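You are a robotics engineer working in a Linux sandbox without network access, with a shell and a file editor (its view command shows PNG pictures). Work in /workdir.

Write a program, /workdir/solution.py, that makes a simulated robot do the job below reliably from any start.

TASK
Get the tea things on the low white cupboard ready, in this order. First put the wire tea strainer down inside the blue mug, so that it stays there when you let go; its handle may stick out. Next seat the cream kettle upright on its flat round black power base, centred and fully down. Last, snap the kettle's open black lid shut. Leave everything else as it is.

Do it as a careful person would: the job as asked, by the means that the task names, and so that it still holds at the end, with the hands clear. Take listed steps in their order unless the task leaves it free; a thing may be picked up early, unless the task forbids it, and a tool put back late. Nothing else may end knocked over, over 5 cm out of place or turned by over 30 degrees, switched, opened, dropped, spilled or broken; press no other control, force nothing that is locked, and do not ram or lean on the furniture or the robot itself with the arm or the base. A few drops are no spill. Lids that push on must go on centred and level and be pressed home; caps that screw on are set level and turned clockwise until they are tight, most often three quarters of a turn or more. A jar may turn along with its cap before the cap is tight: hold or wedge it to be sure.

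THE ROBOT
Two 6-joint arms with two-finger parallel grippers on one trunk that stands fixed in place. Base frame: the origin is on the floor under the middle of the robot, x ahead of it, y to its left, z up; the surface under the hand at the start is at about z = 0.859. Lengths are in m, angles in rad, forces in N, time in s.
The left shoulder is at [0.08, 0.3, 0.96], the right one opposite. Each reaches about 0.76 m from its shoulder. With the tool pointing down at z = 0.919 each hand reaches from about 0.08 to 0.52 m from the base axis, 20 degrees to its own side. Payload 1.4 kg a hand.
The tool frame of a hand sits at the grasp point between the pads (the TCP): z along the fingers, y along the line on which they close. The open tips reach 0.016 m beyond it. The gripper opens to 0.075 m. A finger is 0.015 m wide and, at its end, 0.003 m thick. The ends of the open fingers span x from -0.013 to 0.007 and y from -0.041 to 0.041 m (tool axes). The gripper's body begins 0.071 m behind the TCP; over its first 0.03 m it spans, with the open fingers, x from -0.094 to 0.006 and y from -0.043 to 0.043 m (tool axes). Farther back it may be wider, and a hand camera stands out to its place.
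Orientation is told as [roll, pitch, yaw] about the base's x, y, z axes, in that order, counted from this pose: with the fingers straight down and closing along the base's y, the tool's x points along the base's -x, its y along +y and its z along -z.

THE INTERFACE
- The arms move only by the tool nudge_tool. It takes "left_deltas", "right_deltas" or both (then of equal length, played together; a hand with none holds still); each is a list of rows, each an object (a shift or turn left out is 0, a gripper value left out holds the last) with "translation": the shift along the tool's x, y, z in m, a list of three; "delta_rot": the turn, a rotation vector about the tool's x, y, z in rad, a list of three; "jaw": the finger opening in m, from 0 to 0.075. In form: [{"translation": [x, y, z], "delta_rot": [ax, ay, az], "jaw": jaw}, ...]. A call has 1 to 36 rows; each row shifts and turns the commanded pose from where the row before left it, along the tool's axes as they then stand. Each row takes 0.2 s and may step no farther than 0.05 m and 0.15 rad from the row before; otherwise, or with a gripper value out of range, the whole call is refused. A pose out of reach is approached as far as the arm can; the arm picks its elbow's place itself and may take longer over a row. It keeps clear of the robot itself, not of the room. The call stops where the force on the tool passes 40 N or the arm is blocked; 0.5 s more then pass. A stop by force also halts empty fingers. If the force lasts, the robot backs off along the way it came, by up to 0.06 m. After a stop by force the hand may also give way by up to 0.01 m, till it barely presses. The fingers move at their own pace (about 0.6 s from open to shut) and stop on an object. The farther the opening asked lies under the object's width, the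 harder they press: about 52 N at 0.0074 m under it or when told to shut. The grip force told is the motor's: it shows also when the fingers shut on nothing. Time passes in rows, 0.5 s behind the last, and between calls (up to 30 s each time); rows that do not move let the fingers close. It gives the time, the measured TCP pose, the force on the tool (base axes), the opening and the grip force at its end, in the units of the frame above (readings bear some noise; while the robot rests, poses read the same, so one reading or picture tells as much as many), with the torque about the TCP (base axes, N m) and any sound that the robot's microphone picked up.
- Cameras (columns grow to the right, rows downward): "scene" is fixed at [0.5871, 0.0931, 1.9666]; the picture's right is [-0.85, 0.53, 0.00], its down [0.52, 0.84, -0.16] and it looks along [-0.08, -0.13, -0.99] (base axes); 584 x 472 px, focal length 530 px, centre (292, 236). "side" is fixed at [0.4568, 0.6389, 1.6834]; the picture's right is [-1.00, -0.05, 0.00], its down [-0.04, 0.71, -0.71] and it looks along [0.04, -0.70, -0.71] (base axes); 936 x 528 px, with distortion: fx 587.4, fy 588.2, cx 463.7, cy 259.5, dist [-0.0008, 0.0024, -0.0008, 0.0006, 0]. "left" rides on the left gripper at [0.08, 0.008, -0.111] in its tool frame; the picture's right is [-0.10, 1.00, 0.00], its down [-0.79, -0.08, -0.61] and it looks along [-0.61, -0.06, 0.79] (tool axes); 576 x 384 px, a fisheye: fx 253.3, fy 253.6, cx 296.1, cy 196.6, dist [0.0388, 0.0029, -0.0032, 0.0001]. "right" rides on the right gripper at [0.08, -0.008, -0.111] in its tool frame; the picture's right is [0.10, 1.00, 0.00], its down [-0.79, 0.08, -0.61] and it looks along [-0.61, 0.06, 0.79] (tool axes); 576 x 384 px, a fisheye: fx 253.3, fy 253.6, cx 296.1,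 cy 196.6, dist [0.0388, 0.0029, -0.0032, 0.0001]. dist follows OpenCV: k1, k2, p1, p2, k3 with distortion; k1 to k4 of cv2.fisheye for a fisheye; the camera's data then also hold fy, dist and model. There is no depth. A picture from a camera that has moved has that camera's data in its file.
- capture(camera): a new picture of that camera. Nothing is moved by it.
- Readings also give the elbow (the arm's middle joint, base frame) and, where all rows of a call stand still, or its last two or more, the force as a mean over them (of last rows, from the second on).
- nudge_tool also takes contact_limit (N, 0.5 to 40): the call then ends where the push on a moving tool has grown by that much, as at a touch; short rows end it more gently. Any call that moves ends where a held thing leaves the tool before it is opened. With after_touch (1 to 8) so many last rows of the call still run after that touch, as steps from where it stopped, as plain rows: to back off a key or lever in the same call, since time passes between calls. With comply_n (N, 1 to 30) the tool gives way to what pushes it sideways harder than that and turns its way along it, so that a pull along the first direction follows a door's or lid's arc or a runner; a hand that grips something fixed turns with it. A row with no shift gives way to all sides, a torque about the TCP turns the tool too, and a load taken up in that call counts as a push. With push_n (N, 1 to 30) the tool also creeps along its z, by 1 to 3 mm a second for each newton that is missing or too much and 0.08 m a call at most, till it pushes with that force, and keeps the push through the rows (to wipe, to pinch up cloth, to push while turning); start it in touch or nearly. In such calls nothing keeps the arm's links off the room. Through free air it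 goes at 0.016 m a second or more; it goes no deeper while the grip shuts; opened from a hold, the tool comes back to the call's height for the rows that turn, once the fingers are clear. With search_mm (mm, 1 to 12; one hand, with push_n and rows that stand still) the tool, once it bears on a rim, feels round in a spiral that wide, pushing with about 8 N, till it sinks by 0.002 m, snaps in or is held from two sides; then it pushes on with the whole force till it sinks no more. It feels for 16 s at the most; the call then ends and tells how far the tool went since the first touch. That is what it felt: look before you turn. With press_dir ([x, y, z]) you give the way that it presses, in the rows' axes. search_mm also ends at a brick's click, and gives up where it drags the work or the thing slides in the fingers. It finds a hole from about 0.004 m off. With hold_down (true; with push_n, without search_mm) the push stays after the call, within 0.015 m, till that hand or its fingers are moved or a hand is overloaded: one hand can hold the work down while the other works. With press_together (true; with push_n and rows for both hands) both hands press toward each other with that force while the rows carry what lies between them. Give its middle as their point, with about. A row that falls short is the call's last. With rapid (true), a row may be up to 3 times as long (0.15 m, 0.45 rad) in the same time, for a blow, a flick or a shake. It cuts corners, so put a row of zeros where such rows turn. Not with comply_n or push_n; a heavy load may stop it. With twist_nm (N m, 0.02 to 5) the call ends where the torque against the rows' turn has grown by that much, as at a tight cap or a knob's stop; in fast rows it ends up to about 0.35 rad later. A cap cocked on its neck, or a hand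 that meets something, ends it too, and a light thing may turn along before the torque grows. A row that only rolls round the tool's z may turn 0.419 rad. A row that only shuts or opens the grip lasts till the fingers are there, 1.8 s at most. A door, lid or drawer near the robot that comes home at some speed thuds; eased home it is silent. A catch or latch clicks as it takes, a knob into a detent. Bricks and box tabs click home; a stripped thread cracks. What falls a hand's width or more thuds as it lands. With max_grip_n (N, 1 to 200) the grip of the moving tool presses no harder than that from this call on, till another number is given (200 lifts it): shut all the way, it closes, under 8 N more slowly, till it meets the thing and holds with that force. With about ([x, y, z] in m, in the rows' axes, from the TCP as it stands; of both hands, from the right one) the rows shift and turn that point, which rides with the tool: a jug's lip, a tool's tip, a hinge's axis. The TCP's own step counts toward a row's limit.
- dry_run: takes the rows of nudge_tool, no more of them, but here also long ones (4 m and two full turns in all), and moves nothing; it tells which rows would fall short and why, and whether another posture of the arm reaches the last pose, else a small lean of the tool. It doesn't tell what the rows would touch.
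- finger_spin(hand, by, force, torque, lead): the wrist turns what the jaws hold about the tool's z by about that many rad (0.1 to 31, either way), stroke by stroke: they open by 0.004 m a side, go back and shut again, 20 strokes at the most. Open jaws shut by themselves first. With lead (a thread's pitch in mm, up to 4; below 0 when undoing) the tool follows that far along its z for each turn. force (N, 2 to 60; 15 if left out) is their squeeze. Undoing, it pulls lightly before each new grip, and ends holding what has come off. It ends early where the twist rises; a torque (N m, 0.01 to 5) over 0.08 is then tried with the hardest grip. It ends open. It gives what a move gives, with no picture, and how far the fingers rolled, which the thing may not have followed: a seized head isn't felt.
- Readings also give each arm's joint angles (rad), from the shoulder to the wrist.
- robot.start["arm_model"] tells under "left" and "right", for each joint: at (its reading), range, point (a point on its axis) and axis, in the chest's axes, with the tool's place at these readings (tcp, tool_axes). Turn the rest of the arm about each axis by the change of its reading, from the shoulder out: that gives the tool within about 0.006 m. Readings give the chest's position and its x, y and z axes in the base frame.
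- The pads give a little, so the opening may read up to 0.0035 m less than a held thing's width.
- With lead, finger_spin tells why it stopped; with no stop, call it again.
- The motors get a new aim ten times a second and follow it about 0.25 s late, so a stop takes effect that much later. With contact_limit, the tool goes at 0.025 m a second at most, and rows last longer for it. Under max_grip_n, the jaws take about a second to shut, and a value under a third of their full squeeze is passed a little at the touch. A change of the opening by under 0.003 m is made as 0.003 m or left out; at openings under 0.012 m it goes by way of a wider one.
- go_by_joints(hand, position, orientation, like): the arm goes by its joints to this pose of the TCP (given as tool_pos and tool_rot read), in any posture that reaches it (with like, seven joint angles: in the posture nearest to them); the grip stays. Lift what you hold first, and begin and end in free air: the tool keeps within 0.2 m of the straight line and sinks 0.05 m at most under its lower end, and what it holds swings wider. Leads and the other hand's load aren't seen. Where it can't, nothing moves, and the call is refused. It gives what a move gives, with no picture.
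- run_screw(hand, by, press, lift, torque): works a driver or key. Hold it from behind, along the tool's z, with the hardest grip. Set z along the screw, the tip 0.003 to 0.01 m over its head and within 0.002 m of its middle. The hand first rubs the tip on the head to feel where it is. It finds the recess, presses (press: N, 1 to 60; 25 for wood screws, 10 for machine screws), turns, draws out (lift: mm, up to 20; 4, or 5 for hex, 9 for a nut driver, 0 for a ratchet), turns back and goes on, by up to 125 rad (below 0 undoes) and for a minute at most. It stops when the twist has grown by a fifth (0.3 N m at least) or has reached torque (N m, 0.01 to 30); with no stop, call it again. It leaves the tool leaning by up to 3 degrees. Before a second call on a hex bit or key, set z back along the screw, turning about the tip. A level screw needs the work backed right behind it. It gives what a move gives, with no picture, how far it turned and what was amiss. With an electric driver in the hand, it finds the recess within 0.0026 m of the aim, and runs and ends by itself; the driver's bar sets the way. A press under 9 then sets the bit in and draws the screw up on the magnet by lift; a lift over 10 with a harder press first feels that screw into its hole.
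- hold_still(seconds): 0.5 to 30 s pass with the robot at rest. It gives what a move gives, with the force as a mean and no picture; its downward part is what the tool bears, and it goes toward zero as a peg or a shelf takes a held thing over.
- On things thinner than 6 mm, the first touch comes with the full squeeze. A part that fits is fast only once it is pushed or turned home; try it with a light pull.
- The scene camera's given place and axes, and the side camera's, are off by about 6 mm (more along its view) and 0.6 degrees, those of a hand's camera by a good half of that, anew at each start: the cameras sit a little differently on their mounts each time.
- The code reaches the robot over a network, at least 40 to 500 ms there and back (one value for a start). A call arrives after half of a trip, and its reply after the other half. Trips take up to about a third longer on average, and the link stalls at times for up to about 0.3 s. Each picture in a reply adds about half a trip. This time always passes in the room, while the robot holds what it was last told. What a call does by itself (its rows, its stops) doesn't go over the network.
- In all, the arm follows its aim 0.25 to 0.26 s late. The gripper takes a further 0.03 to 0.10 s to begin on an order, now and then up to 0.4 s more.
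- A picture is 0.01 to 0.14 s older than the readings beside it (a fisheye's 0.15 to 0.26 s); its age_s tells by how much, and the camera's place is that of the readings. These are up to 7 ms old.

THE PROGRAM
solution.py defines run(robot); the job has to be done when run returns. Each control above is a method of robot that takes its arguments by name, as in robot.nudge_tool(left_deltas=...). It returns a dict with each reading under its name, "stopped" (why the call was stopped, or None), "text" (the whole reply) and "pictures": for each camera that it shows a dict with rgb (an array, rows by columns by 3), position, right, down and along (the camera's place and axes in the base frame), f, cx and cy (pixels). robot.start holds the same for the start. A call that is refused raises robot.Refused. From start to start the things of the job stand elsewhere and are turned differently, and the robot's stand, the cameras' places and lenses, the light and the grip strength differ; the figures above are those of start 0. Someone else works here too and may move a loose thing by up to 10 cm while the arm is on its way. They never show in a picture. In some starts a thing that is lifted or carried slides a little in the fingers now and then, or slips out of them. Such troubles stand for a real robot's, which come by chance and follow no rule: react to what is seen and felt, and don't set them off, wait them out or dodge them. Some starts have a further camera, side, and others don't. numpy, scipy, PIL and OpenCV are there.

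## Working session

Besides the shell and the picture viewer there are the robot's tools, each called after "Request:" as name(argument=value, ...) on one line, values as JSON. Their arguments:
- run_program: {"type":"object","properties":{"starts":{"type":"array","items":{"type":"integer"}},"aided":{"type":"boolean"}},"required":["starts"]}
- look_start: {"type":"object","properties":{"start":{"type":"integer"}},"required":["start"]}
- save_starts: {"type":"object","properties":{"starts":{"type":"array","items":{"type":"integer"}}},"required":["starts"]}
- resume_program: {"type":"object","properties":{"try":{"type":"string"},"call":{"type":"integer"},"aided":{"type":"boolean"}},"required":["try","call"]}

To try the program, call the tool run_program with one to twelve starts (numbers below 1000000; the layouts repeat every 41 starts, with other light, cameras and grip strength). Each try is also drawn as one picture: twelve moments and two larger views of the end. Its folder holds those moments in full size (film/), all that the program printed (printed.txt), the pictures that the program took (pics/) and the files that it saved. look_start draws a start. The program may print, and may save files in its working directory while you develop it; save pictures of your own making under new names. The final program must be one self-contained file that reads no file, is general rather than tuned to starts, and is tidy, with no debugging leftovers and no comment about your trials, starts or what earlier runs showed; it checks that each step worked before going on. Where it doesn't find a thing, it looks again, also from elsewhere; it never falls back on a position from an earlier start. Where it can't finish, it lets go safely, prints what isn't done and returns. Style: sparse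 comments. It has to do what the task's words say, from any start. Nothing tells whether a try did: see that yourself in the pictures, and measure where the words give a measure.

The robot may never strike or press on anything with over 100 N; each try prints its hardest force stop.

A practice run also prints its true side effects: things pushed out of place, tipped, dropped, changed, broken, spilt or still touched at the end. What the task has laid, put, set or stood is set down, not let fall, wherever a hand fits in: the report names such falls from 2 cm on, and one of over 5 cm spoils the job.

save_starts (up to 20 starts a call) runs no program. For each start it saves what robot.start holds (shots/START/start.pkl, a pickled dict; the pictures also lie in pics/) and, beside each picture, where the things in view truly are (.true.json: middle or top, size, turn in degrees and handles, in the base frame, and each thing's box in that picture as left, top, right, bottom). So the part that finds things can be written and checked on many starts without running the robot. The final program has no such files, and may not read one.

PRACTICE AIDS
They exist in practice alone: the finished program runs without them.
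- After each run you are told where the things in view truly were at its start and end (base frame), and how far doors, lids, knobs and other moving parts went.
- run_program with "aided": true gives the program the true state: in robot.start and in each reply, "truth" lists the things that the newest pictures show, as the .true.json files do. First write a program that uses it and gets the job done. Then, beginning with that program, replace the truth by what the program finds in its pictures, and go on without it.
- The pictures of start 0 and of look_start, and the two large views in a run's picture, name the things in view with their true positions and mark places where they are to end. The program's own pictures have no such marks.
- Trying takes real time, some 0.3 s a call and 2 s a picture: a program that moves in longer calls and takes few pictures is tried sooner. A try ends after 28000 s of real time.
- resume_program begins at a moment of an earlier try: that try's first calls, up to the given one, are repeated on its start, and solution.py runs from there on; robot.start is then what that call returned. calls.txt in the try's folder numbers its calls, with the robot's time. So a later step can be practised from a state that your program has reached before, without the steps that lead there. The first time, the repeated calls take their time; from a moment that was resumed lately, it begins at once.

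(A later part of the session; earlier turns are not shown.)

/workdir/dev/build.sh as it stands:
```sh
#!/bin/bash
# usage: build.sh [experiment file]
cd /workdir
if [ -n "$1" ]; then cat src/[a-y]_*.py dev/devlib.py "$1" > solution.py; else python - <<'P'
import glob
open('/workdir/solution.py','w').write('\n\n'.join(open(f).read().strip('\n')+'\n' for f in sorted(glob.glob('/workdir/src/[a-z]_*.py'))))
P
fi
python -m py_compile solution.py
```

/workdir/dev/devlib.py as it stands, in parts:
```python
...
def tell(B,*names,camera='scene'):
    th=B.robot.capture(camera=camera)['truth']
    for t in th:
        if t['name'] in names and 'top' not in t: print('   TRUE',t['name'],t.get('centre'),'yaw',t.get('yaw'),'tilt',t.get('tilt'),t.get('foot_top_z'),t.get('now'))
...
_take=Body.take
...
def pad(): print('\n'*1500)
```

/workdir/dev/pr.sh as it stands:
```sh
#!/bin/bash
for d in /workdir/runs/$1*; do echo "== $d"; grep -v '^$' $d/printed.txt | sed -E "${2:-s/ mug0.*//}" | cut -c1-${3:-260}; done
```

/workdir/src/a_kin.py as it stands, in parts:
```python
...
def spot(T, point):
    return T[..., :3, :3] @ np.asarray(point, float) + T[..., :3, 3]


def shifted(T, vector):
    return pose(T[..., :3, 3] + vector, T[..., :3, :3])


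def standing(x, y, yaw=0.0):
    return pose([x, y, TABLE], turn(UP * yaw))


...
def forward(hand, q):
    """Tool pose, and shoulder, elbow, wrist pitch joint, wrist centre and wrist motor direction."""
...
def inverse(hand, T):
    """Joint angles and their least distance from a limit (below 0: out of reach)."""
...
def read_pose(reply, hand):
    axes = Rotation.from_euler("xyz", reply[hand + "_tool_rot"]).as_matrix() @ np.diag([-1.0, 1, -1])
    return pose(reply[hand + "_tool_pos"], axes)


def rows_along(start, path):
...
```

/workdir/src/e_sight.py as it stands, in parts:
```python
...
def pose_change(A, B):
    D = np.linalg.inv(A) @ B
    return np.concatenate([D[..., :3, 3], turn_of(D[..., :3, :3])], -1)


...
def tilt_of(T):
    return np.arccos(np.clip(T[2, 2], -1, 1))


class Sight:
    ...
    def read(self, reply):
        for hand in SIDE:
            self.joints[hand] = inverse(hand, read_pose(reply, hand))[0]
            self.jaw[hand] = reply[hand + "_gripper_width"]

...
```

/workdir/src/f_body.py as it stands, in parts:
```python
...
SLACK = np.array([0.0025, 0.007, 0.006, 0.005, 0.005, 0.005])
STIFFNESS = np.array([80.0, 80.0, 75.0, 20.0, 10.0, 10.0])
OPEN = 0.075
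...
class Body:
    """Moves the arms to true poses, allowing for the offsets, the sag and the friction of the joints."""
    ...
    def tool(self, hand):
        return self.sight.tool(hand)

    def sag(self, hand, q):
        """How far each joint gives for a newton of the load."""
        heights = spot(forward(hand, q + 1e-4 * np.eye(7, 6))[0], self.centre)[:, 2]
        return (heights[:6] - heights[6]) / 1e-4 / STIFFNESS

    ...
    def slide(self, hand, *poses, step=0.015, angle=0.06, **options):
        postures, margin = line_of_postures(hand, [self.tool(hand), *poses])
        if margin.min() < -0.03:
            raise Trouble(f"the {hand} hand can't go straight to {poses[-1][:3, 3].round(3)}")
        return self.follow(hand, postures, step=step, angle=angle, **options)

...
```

View /workdir/start0/pics/000_side.png

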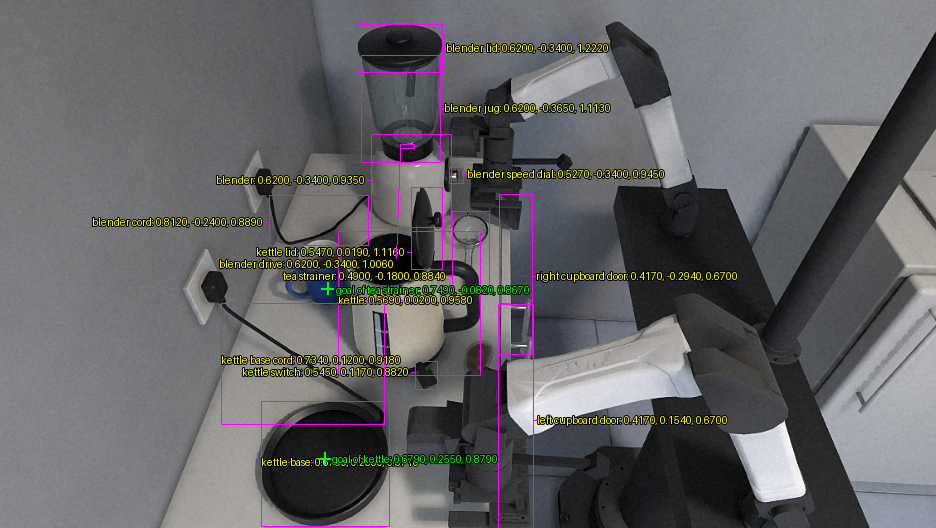

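```bash
cd /workdir; cat > dev/exp5.py <<'E'
def run(robot):
    B=Body(robot); S=B.sight; h='left'
    K0=standing(0.5505,0.068,np.pi); T0=B.tool(h); G=np.linalg.inv(T0)@K0; B.centre=spot(G,[0.005,0,0.08])
    def state(tag):
        M=read_pose(B.reply,h); d=pose_change(B.aim[h],M); lag=inverse(h,B.aim[h])[0]-S.joints[h]; K=M@G
        print(tag,B.reply['left_force'],S.jaw[h],'K',K[:3,3].round(3),np.degrees(tilt_of(K)).round(1),'lag',(lag*1e3).round(0),f'err {np.linalg.norm(d[:3]):.3f} {np.linalg.norm(d[3:]):.2f}')
    def byjoints(T):
        rot=Rotation.from_matrix(T[:3,:3]@np.diag([-1.,1,-1])).as_euler('xyz'); t=B.reply['t']
        try: r=robot.go_by_joints(hand=h,position=T[:3,3].tolist(),orientation=rot.tolist())
        except robot.Refused as e: print('refused',e); return 'refused'
        _take(B,r); B.aim[h]=T; state(f"   joints dt{r['t']-t:.1f} {(r['stopped'] or '')}"); return r['stopped']
    def to(K,**kw): return B.slide(h,K@np.linalg.inv(G),step=0.045,angle=0.14,**kw)
    def go(steps,**kw):
        A=B.aim[h]; P=[shifted(A,v) for v in np.cumsum(np.array(steps,float),0)*1e-3]; t=B.reply['t']
        rows=rows_along(A,P); rows=[{} if not any(s) else r for r,s in zip(rows,steps)]
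        if kw.pop('both',0): kw['right_deltas']=[{'translation':[0,0,0.001*(-1)**i]} for i in range(len(rows))]
        r=robot.nudge_tool(left_deltas=rows,**kw); _take(B,r); B.aim[h]=P[-1]; kw.pop('right_deltas',0)
        state(f"   {steps[0]}..{steps[-1]} n{len(steps)} {kw} dt{r['t']-t:.1f} {(r['stopped'] or '')[11:17]}")
        return r['stopped']
    Z=[0,0,0]; D=[0,0,-2]; U=[0,0,2]; Y=[0,10,0]; N=[0,-10,0]
    tests=[[([D]+[Z]*3,{}),([D]*3+[Z],{}),([Y]*4+[Z]*2,{}),([N]*4+[Z]*2,{})],
           [([D]+[Z]*12+[U],{}),([D]*4+[U]*2,{}),([Y]*4+[U]*2,{}),([N]*4+[U]*2,{})],
           [([D],dict(comply_n=30)),([D]*4,dict(comply_n=30)),([Y]*4,dict(comply_n=30)),([N]*4,dict(comply_n=30))],
           [([D],dict(rapid=True)),([D]*4,dict(rapid=True)),([Y]*4,dict(rapid=True)),([N]*4,dict(rapid=True))],
           'joints']
    for test in tests:
        print('TEST')
        stop=to(shifted(K0,[0,0,0.02]),weight=12.5); state('lift '+str(stop))
        if not stop:
            if test=='joints':
                for v in ([0,0,-0.002],[0,0.04,0],[0,-0.04,0]):
                    if byjoints(shifted(B.aim[h],v)): break
            else:
                for steps,kw in test:
                    if go(steps,**kw): break
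        byjoints(shifted(T0,[0,0,0.02])); B.weight=0; B.way[h]*=0
        to(K0); to(K0); byjoints(T0); state('down')
    pad()
E
dev/build.sh dev/exp5.py
```

```text
(no output)
```

Request:
resume_program(try="012_start7", call=27, aided=true)

```text
start 7: the program ran to its end; ended at 94 s after 37 calls; force stops 0; side effects: kettle is still touched; picture: runs/016_start7/film.png
truly, at the start (base frame, m): tea strainer middle [0.44, -0.13, 0.884], turned -90.0 degrees; mug top [0.593, -0.114, 0.867], turned 155.0 degrees; kettle middle [0.519, 0.07, 0.958], turned -180.0 degrees; kettle base top [0.702, 0.293, 0.877], turned 133.0 degrees; kettle lid middle [0.497, 0.069, 1.116], turned to 81.9 degrees (shut 0.0, open 82.0); kettle switch middle [0.495, 0.167, 0.882], turned to -0.0 degrees (shut 0.0, open 14.0); blender speed dial middle [0.477, -0.29, 0.945], turned to 0.0 degrees (shut 0.0, open 120.0); right cupboard door middle [0.367, -0.244, 0.67], turned to 0.0 degrees (shut 0.0, open 108.0); left cupboard door middle [0.367, 0.204, 0.67], turned to 0.0 degrees (shut 0.0, open 108.0); blender middle [0.57, -0.29, 0.935], turned -90.0 degrees; blender drive middle [0.57, -0.29, 1.006], turned to 0.0 degrees (shut 0.0, open 180.0); kettle base middle [0.702, 0.293, 0.871], turned 133.0 degrees; blender jug middle [0.57, -0.315, 1.113], turned -90.0 degrees; mug middle [0.577, -0.106, 0.907], turned 155.0 degrees; kettle base cord middle [0.712, 0.156, 0.902]; blender lid middle [0.57, -0.29, 1.222], turned -90.0 degrees
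truly, at the end (base frame, m): tea strainer middle [0.44, -0.13, 0.884], turned -90.0 degrees; mug top [0.593, -0.114, 0.867], turned 155.0 degrees; kettle middle [0.516, 0.065, 0.96], turned 178.0 degrees; kettle base top [0.702, 0.293, 0.877], turned 133.0 degrees; kettle lid middle [0.488, 0.068, 1.117], turned to 81.8 degrees (shut 0.0, open 82.0); kettle switch middle [0.498, 0.161, 0.881], turned to 0.0 degrees (shut 0.0, open 14.0); mug middle [0.577, -0.106, 0.907], turned 155.0 degrees; kettle base cord middle [0.712, 0.156, 0.902]; blender speed dial middle [0.477, -0.29, 0.945], turned to 0.0 degrees (shut 0.0, open 120.0); blender jug middle [0.57, -0.315, 1.113], turned -90.0 degrees; blender lid middle [0.57, -0.29, 1.222], turned -90.0 degrees; blender drive middle [0.57, -0.29, 1.006], turned to 0.0 degrees (shut 0.0, open 180.0); kettle base middle [0.702, 0.293, 0.871], turned 133.0 degrees; blender middle [0.57, -0.29, 0.935], turned -90.0 degrees; left cupboard door middle [0.367, 0.204, 0.67], turned to 0.0 degrees (shut 0.0, open 108.0); kettle base plug middle [0.828, 0.11, 1.02], turned -90.0 degrees
truly, parts that move: kettle lid turns from 0 (shut) to 82 (open) degrees: 81.9 at the start, 81.7 to 81.9 on the way, 81.8 at the end; kettle switch turns from 0 (shut) to 14 (open) degrees: -0 at the start, -0 to -0 on the way, 0 at the end; blender speed dial turns from 0 (shut) to 120 (open) degrees: 0 at the start, 0 to 0 on the way, 0 at the end; right cupboard door turns from 0 (shut) to 108 (open) degrees: 0 at the start, 0 to 0 on the way, 0 at the end; left cupboard door turns from 0 (shut) to 108 (open) degrees: 0 at the start, 0 to 0 on the way, 0 at the end; blender drive turns from 0 (shut) to 180 (open) degrees: 0 at the start, 0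 to 0 on the way, 0 at the end
8 lag [  1.  -1.  -4. -13.  -5. -19.] err 0.005 0.03
down [0.4, -0.1, 0.9] 0.02 K [0.547 0.075 0.856] 1.8 lag [  1.  -1.  -4. -13.  -5. -19.] err 0.005 0.03
TEST
lift None [-0.7, 2.1, -15.8] 0.0198 K [0.543 0.076 0.874] 2.2 lag [   2.  -87.  -75. -188.   77.  -10.] err 0.109 0.36
   joints dt1.1  [2.0, -0.8, -13.3] 0.0198 K [0.543 0.076 0.874] 2.2 lag [   2.  -87.  -66. -197.   76.   -9.] err 0.108 0.36
   joints dt1.2  [1.8, -2.0, -9.3] 0.0198 K [0.542 0.114 0.882] 1.8 lag [   2.  -77.  -52. -211.   56.   -4.] err 0.100 0.35
   joints dt1.1  [-8.0, 8.2, -14.4] 0.02 K [0.54  0.077 0.886] 1.0 lag [   0.  -48.  -79. -202.   83.   -9.] err 0.098 0.34
   joints dt1.2  [-2.3, 1.1, -2.2] 0.0198 K [0.521 0.082 0.85 ] 6.5 lag [  2.  -8. -13. -94.  22.   3.] err 0.029 0.12
   joints dt1.2  [-0.5, 1.0, 1.6] 0.0195 K [0.546 0.075 0.855] 1.9 lag [ -1.  -3.   0. -20.  -2. -16.] err 0.006 0.03
down [-0.5, 1.0, 1.6] 0.0195 K [0.546 0.075 0.855] 1.9 lag [ -1.  -3.   0. -20.  -2. -16.] err 0.006 0.03
```

```bash
cd /workdir; dev/pr.sh 016
```

```text
== /workdir/runs/016_start7
TEST
lift None [-1.2, 3.2, -15.2] 0.0198 K [0.56  0.072 0.92 ] 4.1 lag [   7.  -32.  -60. -130.   55.  -18.] err 0.068 0.24
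   [0, 0, -2]..[0, 0, 0] n4 {} dt2.2 row 4  [0.0, 0.1, -5.2] 0.0202 K [0.511 0.089 0.861] 7.4 lag [   7.  -54.  -84. -279.  115.  -14.] err 0.119 0.44
   joints dt1.1  [-5.6, 2.5, -4.3] 0.0198 K [0.527 0.075 0.856] 4.8 lag [  5.  -7. -12. -69.  21.  13.] err 0.023 0.08
   joints dt1.1  [0.5, 0.2, -0.5] 0.0198 K [0.549 0.07  0.858] 0.9 lag [  2.  -1.  -3.  -0.   1. -16.] err 0.002 0.02
down [0.5, 0.2, -0.5] 0.0198 K [0.549 0.07  0.858] 0.9 lag [  2.  -1.  -3.  -0.   1. -16.] err 0.002 0.02
TEST
lift None [0.9, 1.3, -18.3] 0.0198 K [0.54  0.077 0.872] 2.6 lag [   2.  -87.  -75. -185.   87.   -2.] err 0.109 0.36
   [0, 0, -2]..[0, 0, 2] n14 {} dt3.7  [0.9, -0.3, -14.4] 0.0198 K [0.54  0.077 0.874] 2.5 lag [   3.  -84.  -72. -191.   85.    0.] err 0.107 0.36
   [0, 0, -2]..[0, 0, 2] n6 {} dt2.1  [2.6, -1.5, -12.3] 0.0198 K [0.541 0.077 0.874] 2.3 lag [   1.  -83.  -60. -198.   86.   -1.] err 0.103 0.35
   [0, 10, 0]..[0, 0, 2] n6 {} dt2.1  [2.4, -1.3, -12.2] 0.0198 K [0.538 0.118 0.878] 2.4 lag [   4.  -80.  -62. -203.   59.    6.] err 0.103 0.35
   [0, -10, 0]..[0, 0, 2] n6 {} dt2.1  [-4.6, 3.5, -14.1] 0.0198 K [0.541 0.078 0.891] 1.2 lag [  -2.  -52.  -74. -194.   90.   -2.] err 0.096 0.33
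   joints dt1.2  [-4.0, 3.8, -2.3] 0.0198 K [0.525 0.079 0.857] 5.4 lag [  3.  -3.  -7. -87.  20.   9.] err 0.023 0.09
   joints dt1.2  [1.1, -0.2, -0.8] 0.0198 K [0.549 0.072 0.857] 1.0 lag [  0.  -0.  -4.  -4.  -4. -12.] err 0.003 0.02
down [1.1, -0.2, -0.8] 0.0198 K [0.549 0.072 0.857] 1.0 lag [  0.  -0.  -4.  -4.  -4. -12.] err 0.003 0.02
TEST
lift None [0.3, 0.5, -14.9] 0.0198 K [0.539 0.08  0.874] 2.8 lag [  -1.  -91.  -69. -195.   72.   -7.] err 0.109 0.37
   [0, 0, -2]..[0, 0, -2] n1 {'comply_n': 30} dt1.1  [3.2, -2.6, -11.8] 0.0198 K [0.54  0.079 0.876] 2.5 lag [  -1.  -86.  -64. -200.   73.   -7.] err 0.106 0.36
   [0, 0, -2]..[0, 0, -2] n4 {'comply_n': 30} dt1.7  [5.4, -4.8, -8.5] 0.0198 K [0.539 0.08  0.875] 2.1 lag [  -2.  -78.  -52. -215.   75.   -6.] err 0.100 0.36
   [0, 10, 0]..[0, 10, 0] n4 {'comply_n': 30} dt2.2 row 4  [-1.7, -0.6, 1.2] 0.02 K [0.505 0.125 0.848] 8.3 lag [   2.  -84.  -56. -310.   90.    5.] err 0.124 0.46
   joints dt1.1  [-5.1, 8.2, -4.2] 0.02 K [0.529 0.094 0.852] 5.4 lag [-16.   0. -33. -67.  -0.  11.] err 0.031 0.10
   joints dt1.2  [2.0, -2.0, 1.7] 0.0198 K [0.546 0.074 0.856] 2.3 lag [  3.  -7.   9. -25.  -7. -23.] err 0.004 0.04
down [2.0, -2.0, 1.7] 0.0198 K [0.546 0.074 0.856] 2.3 lag [  3.  -7.   9. -25.  -7. -23.] err 0.004 0.04
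TEST
lift None [-2.4, 1.2, -16.6] 0.0198 K [0.542 0.078 0.873] 2.0 lag [   0.  -86.  -73. -195.   77.   -8.] err 0.110 0.37
   [0, 0, -2]..[0, 0, -2] n1 {'rapid': True} dt1.6 row 1  [-2.9, -0.8, 0.3] 0.02 K [0.516 0.085 0.849] 7.4 lag [   5.  -92.  -75. -278.  110.  -12.] err 0.130 0.47
   joints dt1.1  [0.8, -1.3, -0.3] 0.02 K [0.522 0.083 0.851] 6.4 lag [  2.  -8. -13. -91.  19.   2.] err 0.028 0.11
   joints dt1.2  [0.4, -0.1, 0.9] 0.02 K [0.547 0.075 0.856] 1.8 lag [  1.  -1.  -4. -13.  -5. -19.] err 0.005 0.03
down [0.4, -0.1, 0.9] 0.02 K [0.547 0.075 0.856] 1.8 lag [  1.  -1.  -4. -13.  -5. -19.] err 0.005 0.03
TEST
lift None [-0.7, 2.1, -15.8] 0.0198 K [0.543 0.076 0.874] 2.2 lag [   2.  -87.  -75. -188.   77.  -10.] err 0.109 0.36
   joints dt1.1  [2.0, -0.8, -13.3] 0.0198 K [0.543 0.076 0.874] 2.2 lag [   2.  -87.  -66. -197.   76.   -9.] err 0.108 0.36
   joints dt1.2  [1.8, -2.0, -9.3] 0.0198 K [0.542 0.114 0.882] 1.8 lag [   2.  -77.  -52. -211.   56.   -4.] err 0.100 0.35
   joints dt1.1  [-8.0, 8.2, -14.4] 0.02 K [0.54  0.077 0.886] 1.0 lag [   0.  -48.  -79. -202.   83.   -9.] err 0.098 0.34
   joints dt1.2  [-2.3, 1.1, -2.2] 0.0198 K [0.521 0.082 0.85 ] 6.5 lag [  2.  -8. -13. -94.  22.   3.] err 0.029 0.12
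   joints dt1.2  [-0.5, 1.0, 1.6] 0.0195 K [0.546 0.075 0.855] 1.9 lag [ -1.  -3.   0. -20.  -2. -16.] err 0.006 0.03
down [-0.5, 1.0, 1.6] 0.0195 K [0.546 0.075 0.855] 1.9 lag [ -1.  -3.   0. -20.  -2. -16.] err 0.006 0.03
```

```bash
cd /workdir; python - <<'P'
import re
s=open('src/f_body.py').read()
s=s.replace("STIFFNESS = np.array([80.0, 80.0, 75.0, 20.0, 10.0, 10.0])","STIFFNESS = np.array([80.0, 80.0, 80.0, 10.0, 10.0, 10.0])")
open('src/f_body.py','w').write(s)
P
cat > dev/exp6.py <<'E'
def run(robot):
    B=Body(robot); S=B.sight; h='left'; LOG=[]
    K0=standing(0.5505,0.068,np.pi); T0=B.tool(h); G=np.linalg.inv(T0)@K0; B.centre=spot(G,[0.005,0,0.08])
    def cmd(q,tag):
        T=forward(h,q)[0]; rot=Rotation.from_matrix(T[:3,:3]@np.diag([-1.,1,-1])).as_euler('xyz'); t=B.reply['t']; q0=S.joints[h]
        r=robot.go_by_joints(hand=h,position=T[:3,3].tolist(),orientation=rot.tolist(),like=B.reply['left_joint angles']); _take(B,r)
        q1=S.joints[h]; r2=robot.hold_still(seconds=0.5); _take(B,r2)
        M=read_pose(B.reply,h); K=M@G; d=pose_change(T,M); LOG.append((q,q0,q1,S.joints[h],B.sag(h,S.joints[h]),tag))
        print(tag,f"dt{r['t']-t:.1f}",r['stopped'] or '',S.jaw[h],'K',K[:3,3].round(3),np.degrees(tilt_of(K)).round(1),'mv',((S.joints[h]-q0)*1e3).round(0),'lag',((q-S.joints[h])*1e3).round(0),'late',np.abs((S.joints[h]-q1)*1e3).max().round(0),f'err {np.linalg.norm(d[:3]):.3f} {np.linalg.norm(d[3:]):.2f}')
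    def to(K,W,tag,extra=0):
        q=inverse(h,K@np.linalg.inv(G))[0]; cmd(q+W*B.sag(h,q)+extra,tag)
    for w,z in ((4,0),(8,0.0),(11,0.01),(11,0.03),(11,0.045),(11,0.06)): to(shifted(K0,[0,0,z]),w,f'lift {w} {z}')
    tell(B,'kettle')
    K1=standing(0.702,0.293,np.pi+0.1)
    for k in (0.25,0.5,1): 
        to(shifted(standing(*(K0[:2,3]*(1-k)+k*K1[:2,3]),np.pi+0.1*k),[0,0,0.07]),11,f'carry {k}')
    tell(B,'kettle')
    K=shifted(K1,[0,0,0.07])
    for j in range(6):
        for a in (1,2,1,0,-1,-2,-1,0):
            e=np.zeros(6); e[j]=a*[0.008,0.02,0.02,0.02,0.02,0.02][j]; to(K,11,f'j{j+1} {a}',e)
    for z in (0.06,0.05,0.04,0.03,0.02): to(shifted(K1,[0,0,z]),11,f'down {z}')
    for w in (8,5,2,0): to(shifted(K1,[0,0,0.018]),w,f'unload {w}')
    tell(B,'kettle','kettle base')
    pickle.dump(LOG,open('log.pkl','wb')); pad()
E
dev/build.sh dev/exp6.py
```

```text
(no output)
```

Request:
resume_program(try="012_start7", call=24, aided=true)

```text
start 7: the program ran to its end; ended at 203 s after 135 calls; force stops 0; side effects: kettle is still touched; picture: runs/017_start7/film.png
truly, at the start (base frame, m): tea strainer middle [0.44, -0.13, 0.884], turned -90.0 degrees; mug top [0.593, -0.114, 0.867], turned 155.0 degrees; kettle middle [0.519, 0.07, 0.958], turned -180.0 degrees; kettle base top [0.702, 0.293, 0.877], turned 133.0 degrees; kettle lid middle [0.497, 0.069, 1.116], turned to 81.9 degrees (shut 0.0, open 82.0); kettle switch middle [0.495, 0.167, 0.882], turned to -0.0 degrees (shut 0.0, open 14.0); blender speed dial middle [0.477, -0.29, 0.945], turned to 0.0 degrees (shut 0.0, open 120.0); right cupboard door middle [0.367, -0.244, 0.67], turned to 0.0 degrees (shut 0.0, open 108.0); left cupboard door middle [0.367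, 0.204, 0.67], turned to 0.0 degrees (shut 0.0, open 108.0); blender middle [0.57, -0.29, 0.935], turned -90.0 degrees; blender drive middle [0.57, -0.29, 1.006], turned to 0.0 degrees (shut 0.0, open 180.0); kettle base middle [0.702, 0.293, 0.871], turned 133.0 degrees; blender jug middle [0.57, -0.315, 1.113], turned -90.0 degrees; mug middle [0.577, -0.106, 0.907], turned 155.0 degrees; kettle base cord middle [0.712, 0.156, 0.902]; blender lid middle [0.57, -0.29, 1.222], turned -90.0 degrees
truly, at the end (base frame, m): tea strainer middle [0.44, -0.13, 0.884], turned -90.0 degrees; mug top [0.593, -0.114, 0.867], turned 155.0 degrees; kettle middle [0.667, 0.291, 0.974], turned -174.0 degrees; kettle base top [0.702, 0.293, 0.877], turned 133.0 degrees; kettle lid middle [0.645, 0.288, 1.132], turned to 82.0 degrees (shut 0.0, open 82.0); kettle switch middle [0.633, 0.385, 0.898], turned to 0.0 degrees (shut 0.0, open 14.0); kettle base middle [0.702, 0.293, 0.871], turned 133.0 degrees; kettle base cord middle [0.712, 0.156, 0.902]; kettle base plug middle [0.828, 0.11, 1.02], turned -90.0 degrees; blender speed dial middle [0.477, -0.29, 0.945], turned to 0.0 degrees (shut 0.0, open 120.0); blender jug middle [0.57, -0.315, 1.113], turned -90.0 degrees; blender lid middle [0.57, -0.29, 1.222], turned -90.0 degrees; blender drive middle [0.57, -0.29, 1.006], turned to 0.0 degrees (shut 0.0, open 180.0); blender middle [0.57, -0.29, 0.935], turned -90.0 degrees; mug middle [0.577, -0.106, 0.907], turned 155.0 degrees; left cupboard door middle [0.367, 0.204, 0.67], turned to 0.0 degrees (shut 0.0, open 108.0)
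truly, parts that move: kettle lid turns from 0 (shut) to 82 (open) degrees: 81.9 at the start, 81.8 to 82 on the way, 82 at the end; kettle switch turns from 0 (shut) to 14 (open) degrees: -0 at the start, -0 to -0 on the way, 0 at the end; blender speed dial turns from 0 (shut) to 120 (open) degrees: 0 at the start, 0 to 0 on the way, 0 at the end; right cupboard door turns from 0 (shut) to 108 (open) degrees: 0 at the start, 0 to 0 on the way, 0 at the end; left cupboard door turns from 0 (shut) to 108 (open) degrees: 0 at the start, 0 to 0 on the way, 0 at the end; blender drive turns from 0 (shut) to 180 (open) degrees: 0 at the start, 0 to 0 on the way, 0 at the end
198 K [0.708 0.291 0.905] 1.8 mv [ -0.  -0.  34. -40.  -0.   0.] lag [   0.  -73.  -56. -276.   18.    5.] late 1.0 err 0.129 0.41
down 0.02 dt1.2  0.0198 K [0.708 0.291 0.897] 1.8 mv [ -1.   1.  34. -35.   3.  -1.] lag [   1.  -70.  -56. -279.   16.    6.] late 0.0 err 0.128 0.40
unload 8 dt1.2  0.0198 K [0.7   0.292 0.882] 0.1 mv [ 0.  7. 19.  3. -3.  7.] lag [   1.  -52.  -49. -213.   14.   -0.] late 1.0 err 0.100 0.31
unload 5 dt1.1  0.0198 K [0.7   0.293 0.88 ] 0.1 mv [ 2.  2.  1.  1. -3.  2.] lag [  -1.  -31.  -31. -137.   12.   -1.] late 1.0 err 0.062 0.20
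unload 2 dt1.1  0.0198 K [0.698 0.292 0.877] 0.6 mv [-2.  1.  4.  4.  1.  0.] lag [  1.  -8. -16. -65.   6.  -1.] late 2.0 err 0.027 0.09
unload 0 dt1.2  0.0198 K [0.695 0.292 0.874] 1.1 mv [ 0.  1.  2.  6. -2.  1.] lag [  0.   6.  -6. -20.   4.  -2.] late 1.0 err 0.005 0.02
   TRUE kettle [0.667, 0.291, 0.974] yaw -174.0 tilt 0 [0.876, 1.072] None
   TRUE kettle base [0.702, 0.293, 0.871] yaw 133.0 tilt 0 [0.86, 0.883] None
```

```bash
cd /workdir; dev/pr.sh 017 's/ +/ /g'
```

```text
== /workdir/runs/017_start7
 !! None taken
lift 4 0 dt1.4 0.0198 K [0.552 0.068 0.862] 0.4 mv [ 0. 1. -3. -2. 4. -3.] lag [ -0. -26. -19. -83. 25. 2.] late 3.0 err 0.037 0.13
lift 8 0.0 dt1.2 0.0198 K [0.553 0.067 0.863] 0.7 mv [ 0. -3. 2. -5. -1. -1.] lag [ -1. -48. -44. -162. 55. 2.] late 1.0 err 0.075 0.26
lift 11 0.01 dt1.1 0.0198 K [0.556 0.065 0.87 ] 1.2 mv [ -2. 0. -20. 12. 3. -1.] lag [ 1. -76. -72. -198. 73. 3.] late 4.0 err 0.108 0.35
lift 11 0.03 dt1.1 0.0198 K [0.556 0.066 0.886] 0.7 mv [ 3. -6. -68. 82. -3. -1.] lag [ -2. -83. -70. -202. 77. 4.] late 1.0 err 0.111 0.36
lift 11 0.045 dt1.1 0.0198 K [0.555 0.066 0.9 ] 0.6 mv [ -0. -7. -47. 55. -1. 1.] lag [ -2. -83. -76. -198. 78. 3.] late 1.0 err 0.112 0.36
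lift 11 0.06 dt1.1 0.0198 K [0.556 0.066 0.916] 0.8 mv [ 1. -3. -58. 59. -0. 0.] lag [ -3. -82. -74. -198. 78. 2.] late 3.0 err 0.110 0.36
 TRUE kettle [0.521, 0.066, 1.009] yaw -179.0 tilt 0 [0.911, 1.108] None
carry 0.25 dt1.8 0.0198 K [0.594 0.126 0.927] 0.6 mv [ 174. 2. -37. -9. -112. 96.] lag [ -6. -82. -73. -228. 53. 5.] late 2.0 err 0.118 0.38
carry 0.5 dt1.2 0.0198 K [0.631 0.184 0.942] 2.0 mv [ 164. 18. -47. -29. -117. 85.] lag [ -6. -54. -79. -244. 38. 3.] late 4.0 err 0.116 0.38
carry 1 dt1.2 0.0198 K [0.708 0.295 0.945] 2.2 mv [ 273. 223. -287. 31. -192. 127.] lag [ -2. -66. -78. -253. 11. 1.] late 16.0 err 0.129 0.40
 TRUE kettle [0.67, 0.296, 1.036] yaw -173.0 tilt 1 [0.936, 1.137] None
j1 1 dt1.6 0.0198 K [0.708 0.297 0.944] 2.2 mv [ 3. 1. 0. -1. -1. 1.] lag [ 3. -66. -78. -252. 12. 1.] late 2.0 err 0.129 0.40
j1 2 dt1.1 0.0198 K [0.707 0.299 0.944] 2.0 mv [ 5. 1. -3. 5. -4. -0.] lag [ 6. -67. -75. -257. 15. 1.] late 0.0 err 0.129 0.40
j1 1 dt1.1 0.0198 K [0.708 0.298 0.944] 2.1 mv [-3. -0. 1. -1. -0. 1.] lag [ 0. -67. -75. -256. 15. 0.] late 0.0 err 0.129 0.40
j1 0 dt1.1 0.0198 K [0.708 0.296 0.944] 2.1 mv [-3. 0. -1. 0. -0. -1.] lag [ -5. -68. -75. -256. 16. 2.] late 1.0 err 0.129 0.40
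j1 -1 dt1.1 0.0198 K [0.708 0.291 0.944] 2.0 mv [-5. 0. -1. 1. -4. 1.] lag [ -7. -68. -74. -257. 20. 1.] late 0.0 err 0.129 0.40
j1 -2 dt1.1 0.0198 K [0.708 0.285 0.945] 2.2 mv [-12. 0. 1. -3. 6. 0.] lag [ -3. -68. -74. -254. 14. 0.] late 3.0 err 0.129 0.40
j1 -1 dt1.1 0.0198 K [0.708 0.287 0.945] 2.2 mv [ 3. -1. 2. -1. -1. 1.] lag [ 2. -67. -76. -254. 15. -0.] late 1.0 err 0.129 0.40
j1 0 dt1.2 0.0198 K [0.708 0.289 0.945] 2.1 mv [ 5. 2. -4. 4. -1. -1.] lag [ 5. -69. -72. -258. 16. 1.] late 2.0 err 0.129 0.40
j2 1 dt1.2 0.0198 K [0.708 0.29 0.936] 1.3 mv [ 1. 14. 0. -0. -2. 1.] lag [ 4. -63. -73. -257. 18. 1.] late 1.0 err 0.126 0.39
j2 2 dt1.2 0.0198 K [0.707 0.29 0.921] 0.2 mv [ 1. 24. 1. -1. -0. 0.] lag [ 3. -66. -73. -256. 18. 1.] late 1.0 err 0.128 0.40
j2 1 dt1.1 0.0198 K [0.707 0.291 0.921] 0.1 mv [ 1. -1. 1. -2. -1. 2.] lag [ 2. -85. -74. -254. 19. -1.] late 1.0 err 0.138 0.41
j2 0 dt1.1 0.0198 K [0.707 0.292 0.922] 0.1 mv [-1. -1. -2. 3. 5. -1.] lag [ 3. -104. -73. -257. 14. 0.] late 0.0 err 0.147 0.43
j2 -1 dt1.0 0.0198 K [0.707 0.292 0.936] 1.3 mv [ 1. -23. 1. 1. -1. 0.] lag [ 2. -101. -74. -257. 15. -0.] late 1.0 err 0.146 0.43
j2 -2 dt1.2 0.0198 K [0.707 0.291 0.947] 2.2 mv [ -0. -18. -1. 2. -1. 0.] lag [ 2. -103. -73. -260. 16. -1.] late 3.0 err 0.147 0.44
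j2 -1 dt1.1 0.0198 K [0.708 0.291 0.947] 2.3 mv [ 0. 1. -1. -0. 0. -2.] lag [ 2. -84. -72. -259. 16. 2.] late 0.0 err 0.137 0.42
j2 0 dt1.1 0.0198 K [0.707 0.292 0.946] 2.1 mv [ 0. 1. -0. 1. 1. 0.] lag [ 2. -65. -72. -261. 16. 2.] late 1.0 err 0.127 0.40
j3 1 dt1.1 0.0198 K [0.707 0.292 0.944] 2.0 mv [-0. -1. 6. -2. 0. 0.] lag [ 2. -65. -58. -258. 15. 1.] late 1.0 err 0.120 0.38
j3 2 dt1.1 0.0198 K [0.701 0.292 0.932] 0.6 mv [-0. 2. 19. 2. 0. 0.] lag [ 2. -66. -57. -261. 15. 1.] late 1.0 err 0.121 0.38
j3 1 dt1.1 0.0198 K [0.701 0.292 0.933] 0.6 mv [ 0. 2. -3. 1. -0. -1.] lag [ 2. -68. -74. -262. 16. 2.] late 1.0 err 0.130 0.40
j3 0 dt1.1 0.0198 K [0.706 0.292 0.942] 1.6 mv [ 1. 4. -26. 6. -1. 0.] lag [ 1. -72. -68. -268. 16. 2.] late 3.0 err 0.131 0.41
j3 -1 dt1.1 0.0198 K [0.708 0.292 0.945] 1.8 mv [-1. 1. -5. -0. 2. 0.] lag [ 2. -72. -83. -268. 14. 2.] late 1.0 err 0.138 0.42
j3 -2 dt1.1 0.0198 K [0.714 0.292 0.955] 3.2 mv [ 1. -0. -16. -8. -1. 1.] lag [ 1. -72. -87. -260. 16. 1.] late 3.0 err 0.138 0.42
j3 -1 dt1.1 0.0198 K [0.712 0.291 0.954] 3.0 mv [-0. -0. 0. 4. 0. -0.] lag [ 2. -72. -67. -264. 16. 1.] late 2.0 err 0.130 0.40
j3 0 dt1.1 0.0198 K [0.711 0.291 0.952] 2.7 mv [-0. 1. 3. 2. -0. -0.] lag [ 2. -72. -50. -266. 16. 1.] late 0.0 err 0.122 0.39
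j4 1 dt1.0 0.0198 K [0.706 0.292 0.943] 1.4 mv [ 0. 1. 11. 9. 1. -0.] lag [ 2. -74. -61. -255. 15. 2.] late 2.0 err 0.125 0.39
j4 2 dt1.1 0.0198 K [0.703 0.292 0.94 ] 0.8 mv [-0. -2. 3. 9. 0. 1.] lag [ 2. -72. -64. -244. 15. 1.] late 2.0 err 0.123 0.38
j4 1 dt1.1 0.0198 K [0.703 0.292 0.94 ] 0.9 mv [ 1. 0. 0. -1. -1. -0.] lag [ 2. -72. -65. -263. 16. 1.] late 0.0 err 0.128 0.40
j4 0 dt1.1 0.0198 K [0.705 0.292 0.941] 1.2 mv [-0. 1. -0. -8. 0. 2.] lag [ 2. -73. -64. -276. 15. -1.] late 1.0 err 0.131 0.41
j4 -1 dt1.1 0.0198 K [0.711 0.292 0.947] 2.5 mv [ 0. -0. 1. -23. -0. -0.] lag [ 2. -72. -65. -273. 16. -0.] late 1.0 err 0.131 0.41
j4 -2 dt1.1 0.0198 K [0.713 0.291 0.949] 2.9 mv [ 0. -0. 1. -7. -2. 1.] lag [ 1. -72. -66. -286. 17. -1.] late 2.0 err 0.135 0.42
j4 -1 dt1.0 0.0198 K [0.713 0.292 0.949] 2.9 mv [ 1. 1. -0. -1. 3. -3.] lag [ 1. -73. -66. -266. 15. 1.] late 1.0 err 0.130 0.40
j4 0 dt1.1 0.0198 K [0.712 0.292 0.948] 2.6 mv [-1. 0. -1. 5. 0. -0.] lag [ 1. -73. -65. -250. 14. 1.] late 2.0 err 0.126 0.39
j5 1 dt1.1 0.0198 K [0.712 0.297 0.948] 2.7 mv [-0. -1. 3. -2. 16. 2.] lag [ 2. -72. -68. -248. 18. -1.] late 0.0 err 0.126 0.39
j5 2 dt1.2 0.0198 K [0.711 0.302 0.947] 2.7 mv [ 1. 0. -0. 2. 15. -1.] lag [ 1. -72. -67. -250. 23. 0.] late 1.0 err 0.127 0.39
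j5 1 dt1.2 0.0198 K [0.711 0.297 0.947] 2.5 mv [ 0. 2. -3. 4. -15. -0.] lag [ 1. -74. -64. -254. 18. 1.] late 10.0 err 0.127 0.39
j5 0 dt1.2 0.0198 K [0.71 0.293 0.945] 2.4 mv [ 0. -1. 3. -1. -16. -1.] lag [ 0. -73. -67. -253. 13. 2.] late 0.0 err 0.128 0.39
j5 -1 dt1.1 0.0198 K [0.708 0.288 0.942] 1.8 mv [ -0. -0. 1. 10. -17. 1.] lag [ 1. -73. -68. -263. 11. 1.] late 4.0 err 0.130 0.40
j5 -2 dt1.1 0.0198 K [0.708 0.282 0.942] 2.0 mv [ -1. 2. -3. 1. -19. 1.] lag [ 1. -75. -65. -264. 10. -0.] late 2.0 err 0.130 0.40
j5 -1 dt1.1 0.0198 K [0.708 0.285 0.942] 1.8 mv [ 1. -1. 0. 1. 9. 0.] lag [ 0. -74. -66. -265. 21. -1.] late 1.0 err 0.130 0.41
j5 0 dt1.2 0.0198 K [0.708 0.291 0.942] 1.7 mv [ 2. -0. 2. -2. 13. 1.] lag [ -2. -74. -67. -263. 27. -1.] late 2.0 err 0.131 0.41
j6 1 dt1.2 0.0198 K [0.708 0.292 0.942] 1.6 mv [-0. 1. -1. 1. 2. 10.] lag [ -1. -75. -67. -263. 26. 9.] late 0.0 err 0.131 0.40
j6 2 dt1.1 0.0198 K [0.707 0.295 0.942] 1.9 mv [-1. -0. -0. 2. 3. 21.] lag [ -1. -75. -66. -265. 22. 8.] late 1.0 err 0.131 0.41
j6 1 dt1.1 0.0198 K [0.707 0.296 0.942] 1.9 mv [-1. -0. 1. -1. 7. -7.] lag [ -0. -74. -67. -264. 16. -5.] late 3.0 err 0.131 0.41
j6 0 dt1.1 0.0198 K [0.707 0.293 0.942] 1.6 mv [ 0. -0. 1. -1. -1. -23.] lag [ -0. -74. -68. -263. 17. -2.] late 0.0 err 0.131 0.41
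j6 -1 dt1.1 0.0198 K [0.707 0.291 0.942] 1.8 mv [ -0. 1. -3. 3. 0. -15.] lag [ -0. -75. -65. -267. 17. -7.] late 4.0 err 0.131 0.41
j6 -2 dt1.0 0.0198 K [0.708 0.289 0.941] 2.5 mv [ -0. -1. 4. -4. -1. -18.] lag [ -0. -75. -69. -262. 17. -9.] late 0.0 err 0.131 0.41
j6 -1 dt1.1 0.0198 K [0.708 0.29 0.941] 2.1 mv [-0. 1. -2. 2. 1. 11.] lag [ -0. -75. -67. -264. 17. 0.] late 3.0 err 0.131 0.41
j6 0 dt1.1 0.0198 K [0.708 0.292 0.941] 1.8 mv [ 0. 0. 1. -2. 0. 13.] lag [ -0. -75. -68. -262. 16. 7.] late 0.0 err 0.131 0.40
down 0.06 dt1.2 0.0198 K [0.707 0.292 0.933] 1.6 mv [ 1. 0. 28. -25. -3. 1.] lag [ -1. -78. -53. -278. 19. 6.] late 3.0 err 0.130 0.41
down 0.05 dt1.1 0.0198 K [0.707 0.292 0.923] 1.5 mv [ -1. -1. 41. -39. 1. 1.] lag [ -0. -78. -53. -279. 18. 5.] late 3.0 err 0.130 0.41
down 0.04 dt1.1 0.0198 K [0.707 0.292 0.912] 1.4 mv [ -0. -1. 44. -41. -0. -0.] lag [ 0. -76. -58. -278. 18. 6.] late 1.0 err 0.131 0.41
down 0.03 dt1.2 0.0198 K [0.708 0.291 0.905] 1.8 mv [ -0. -0. 34. -40. -0. 0.] lag [ 0. -73. -56. -276. 18. 5.] late 1.0 err 0.129 0.41
down 0.02 dt1.2 0.0198 K [0.708 0.291 0.897] 1.8 mv [ -1. 1. 34. -35. 3. -1.] lag [ 1. -70. -56. -279. 16. 6.] late 0.0 err 0.128 0.40
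unload 8 dt1.2 0.0198 K [0.7 0.292 0.882] 0.1 mv [ 0. 7. 19. 3. -3. 7.] lag [ 1. -52. -49. -213. 14. -0.] late 1.0 err 0.100 0.31
unload 5 dt1.1 0.0198 K [0.7 0.293 0.88 ] 0.1 mv [ 2. 2. 1. 1. -3. 2.] lag [ -1. -31. -31. -137. 12. -1.] late 1.0 err 0.062 0.20
unload 2 dt1.1 0.0198 K [0.698 0.292 0.877] 0.6 mv [-2. 1. 4. 4. 1. 0.] lag [ 1. -8. -16. -65. 6. -1.] late 2.0 err 0.027 0.09
unload 0 dt1.2 0.0198 K [0.695 0.292 0.874] 1.1 mv [ 0. 1. 2. 6. -2. 1.] lag [ 0. 6. -6. -20. 4. -2.] late 1.0 err 0.005 0.02
 TRUE kettle [0.667, 0.291, 0.974] yaw -174.0 tilt 0 [0.876, 1.072] None
 TRUE kettle base [0.702, 0.293, 0.871] yaw 133.0 tilt 0 [0.86, 0.883] None
```

```bash
cd /workdir; ls runs | tail -3; export OMP_NUM_THREADS=1; python - <<'P'
import pickle,numpy as np
np.set_printoptions(precision=1,suppress=True,linewidth=200)
L=pickle.load(open('runs/017_start7/log.pkl','rb'))
L=[l for l in L if not l[5].startswith(('unload','lift 4','lift 8'))][1:]
for j in range(6):
    A=[];b=[]
    for q,q0,q1,q2,sag,tag in L:
        mv=q2[j]-q0[j]
        if abs(mv)>0.009: A.append([sag[j],np.sign(mv)]); b.append(q[j]-q2[j])
    A=np.array(A);b=np.array(b)
    x=np.linalg.lstsq(A,b,rcond=None)[0]; print(j+1,len(b),'W %.1f slack %.1f rms %.1f'%(x[0],x[1]*1e3,(A@x-b).std()*1e3))
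P
```

```text
015_start2
016_start7
017_start7
1 4 W 0.0 slack -2.7 rms 2.4
2 6 W 10.7 slack 18.7 rms 1.4
3 15 W 10.6 slack 11.2 rms 4.2
4 13 W 10.1 slack 11.7 rms 7.1
5 11 W 11.0 slack 4.5 rms 3.5
6 10 W 4.1 slack 5.4 rms 3.0
```

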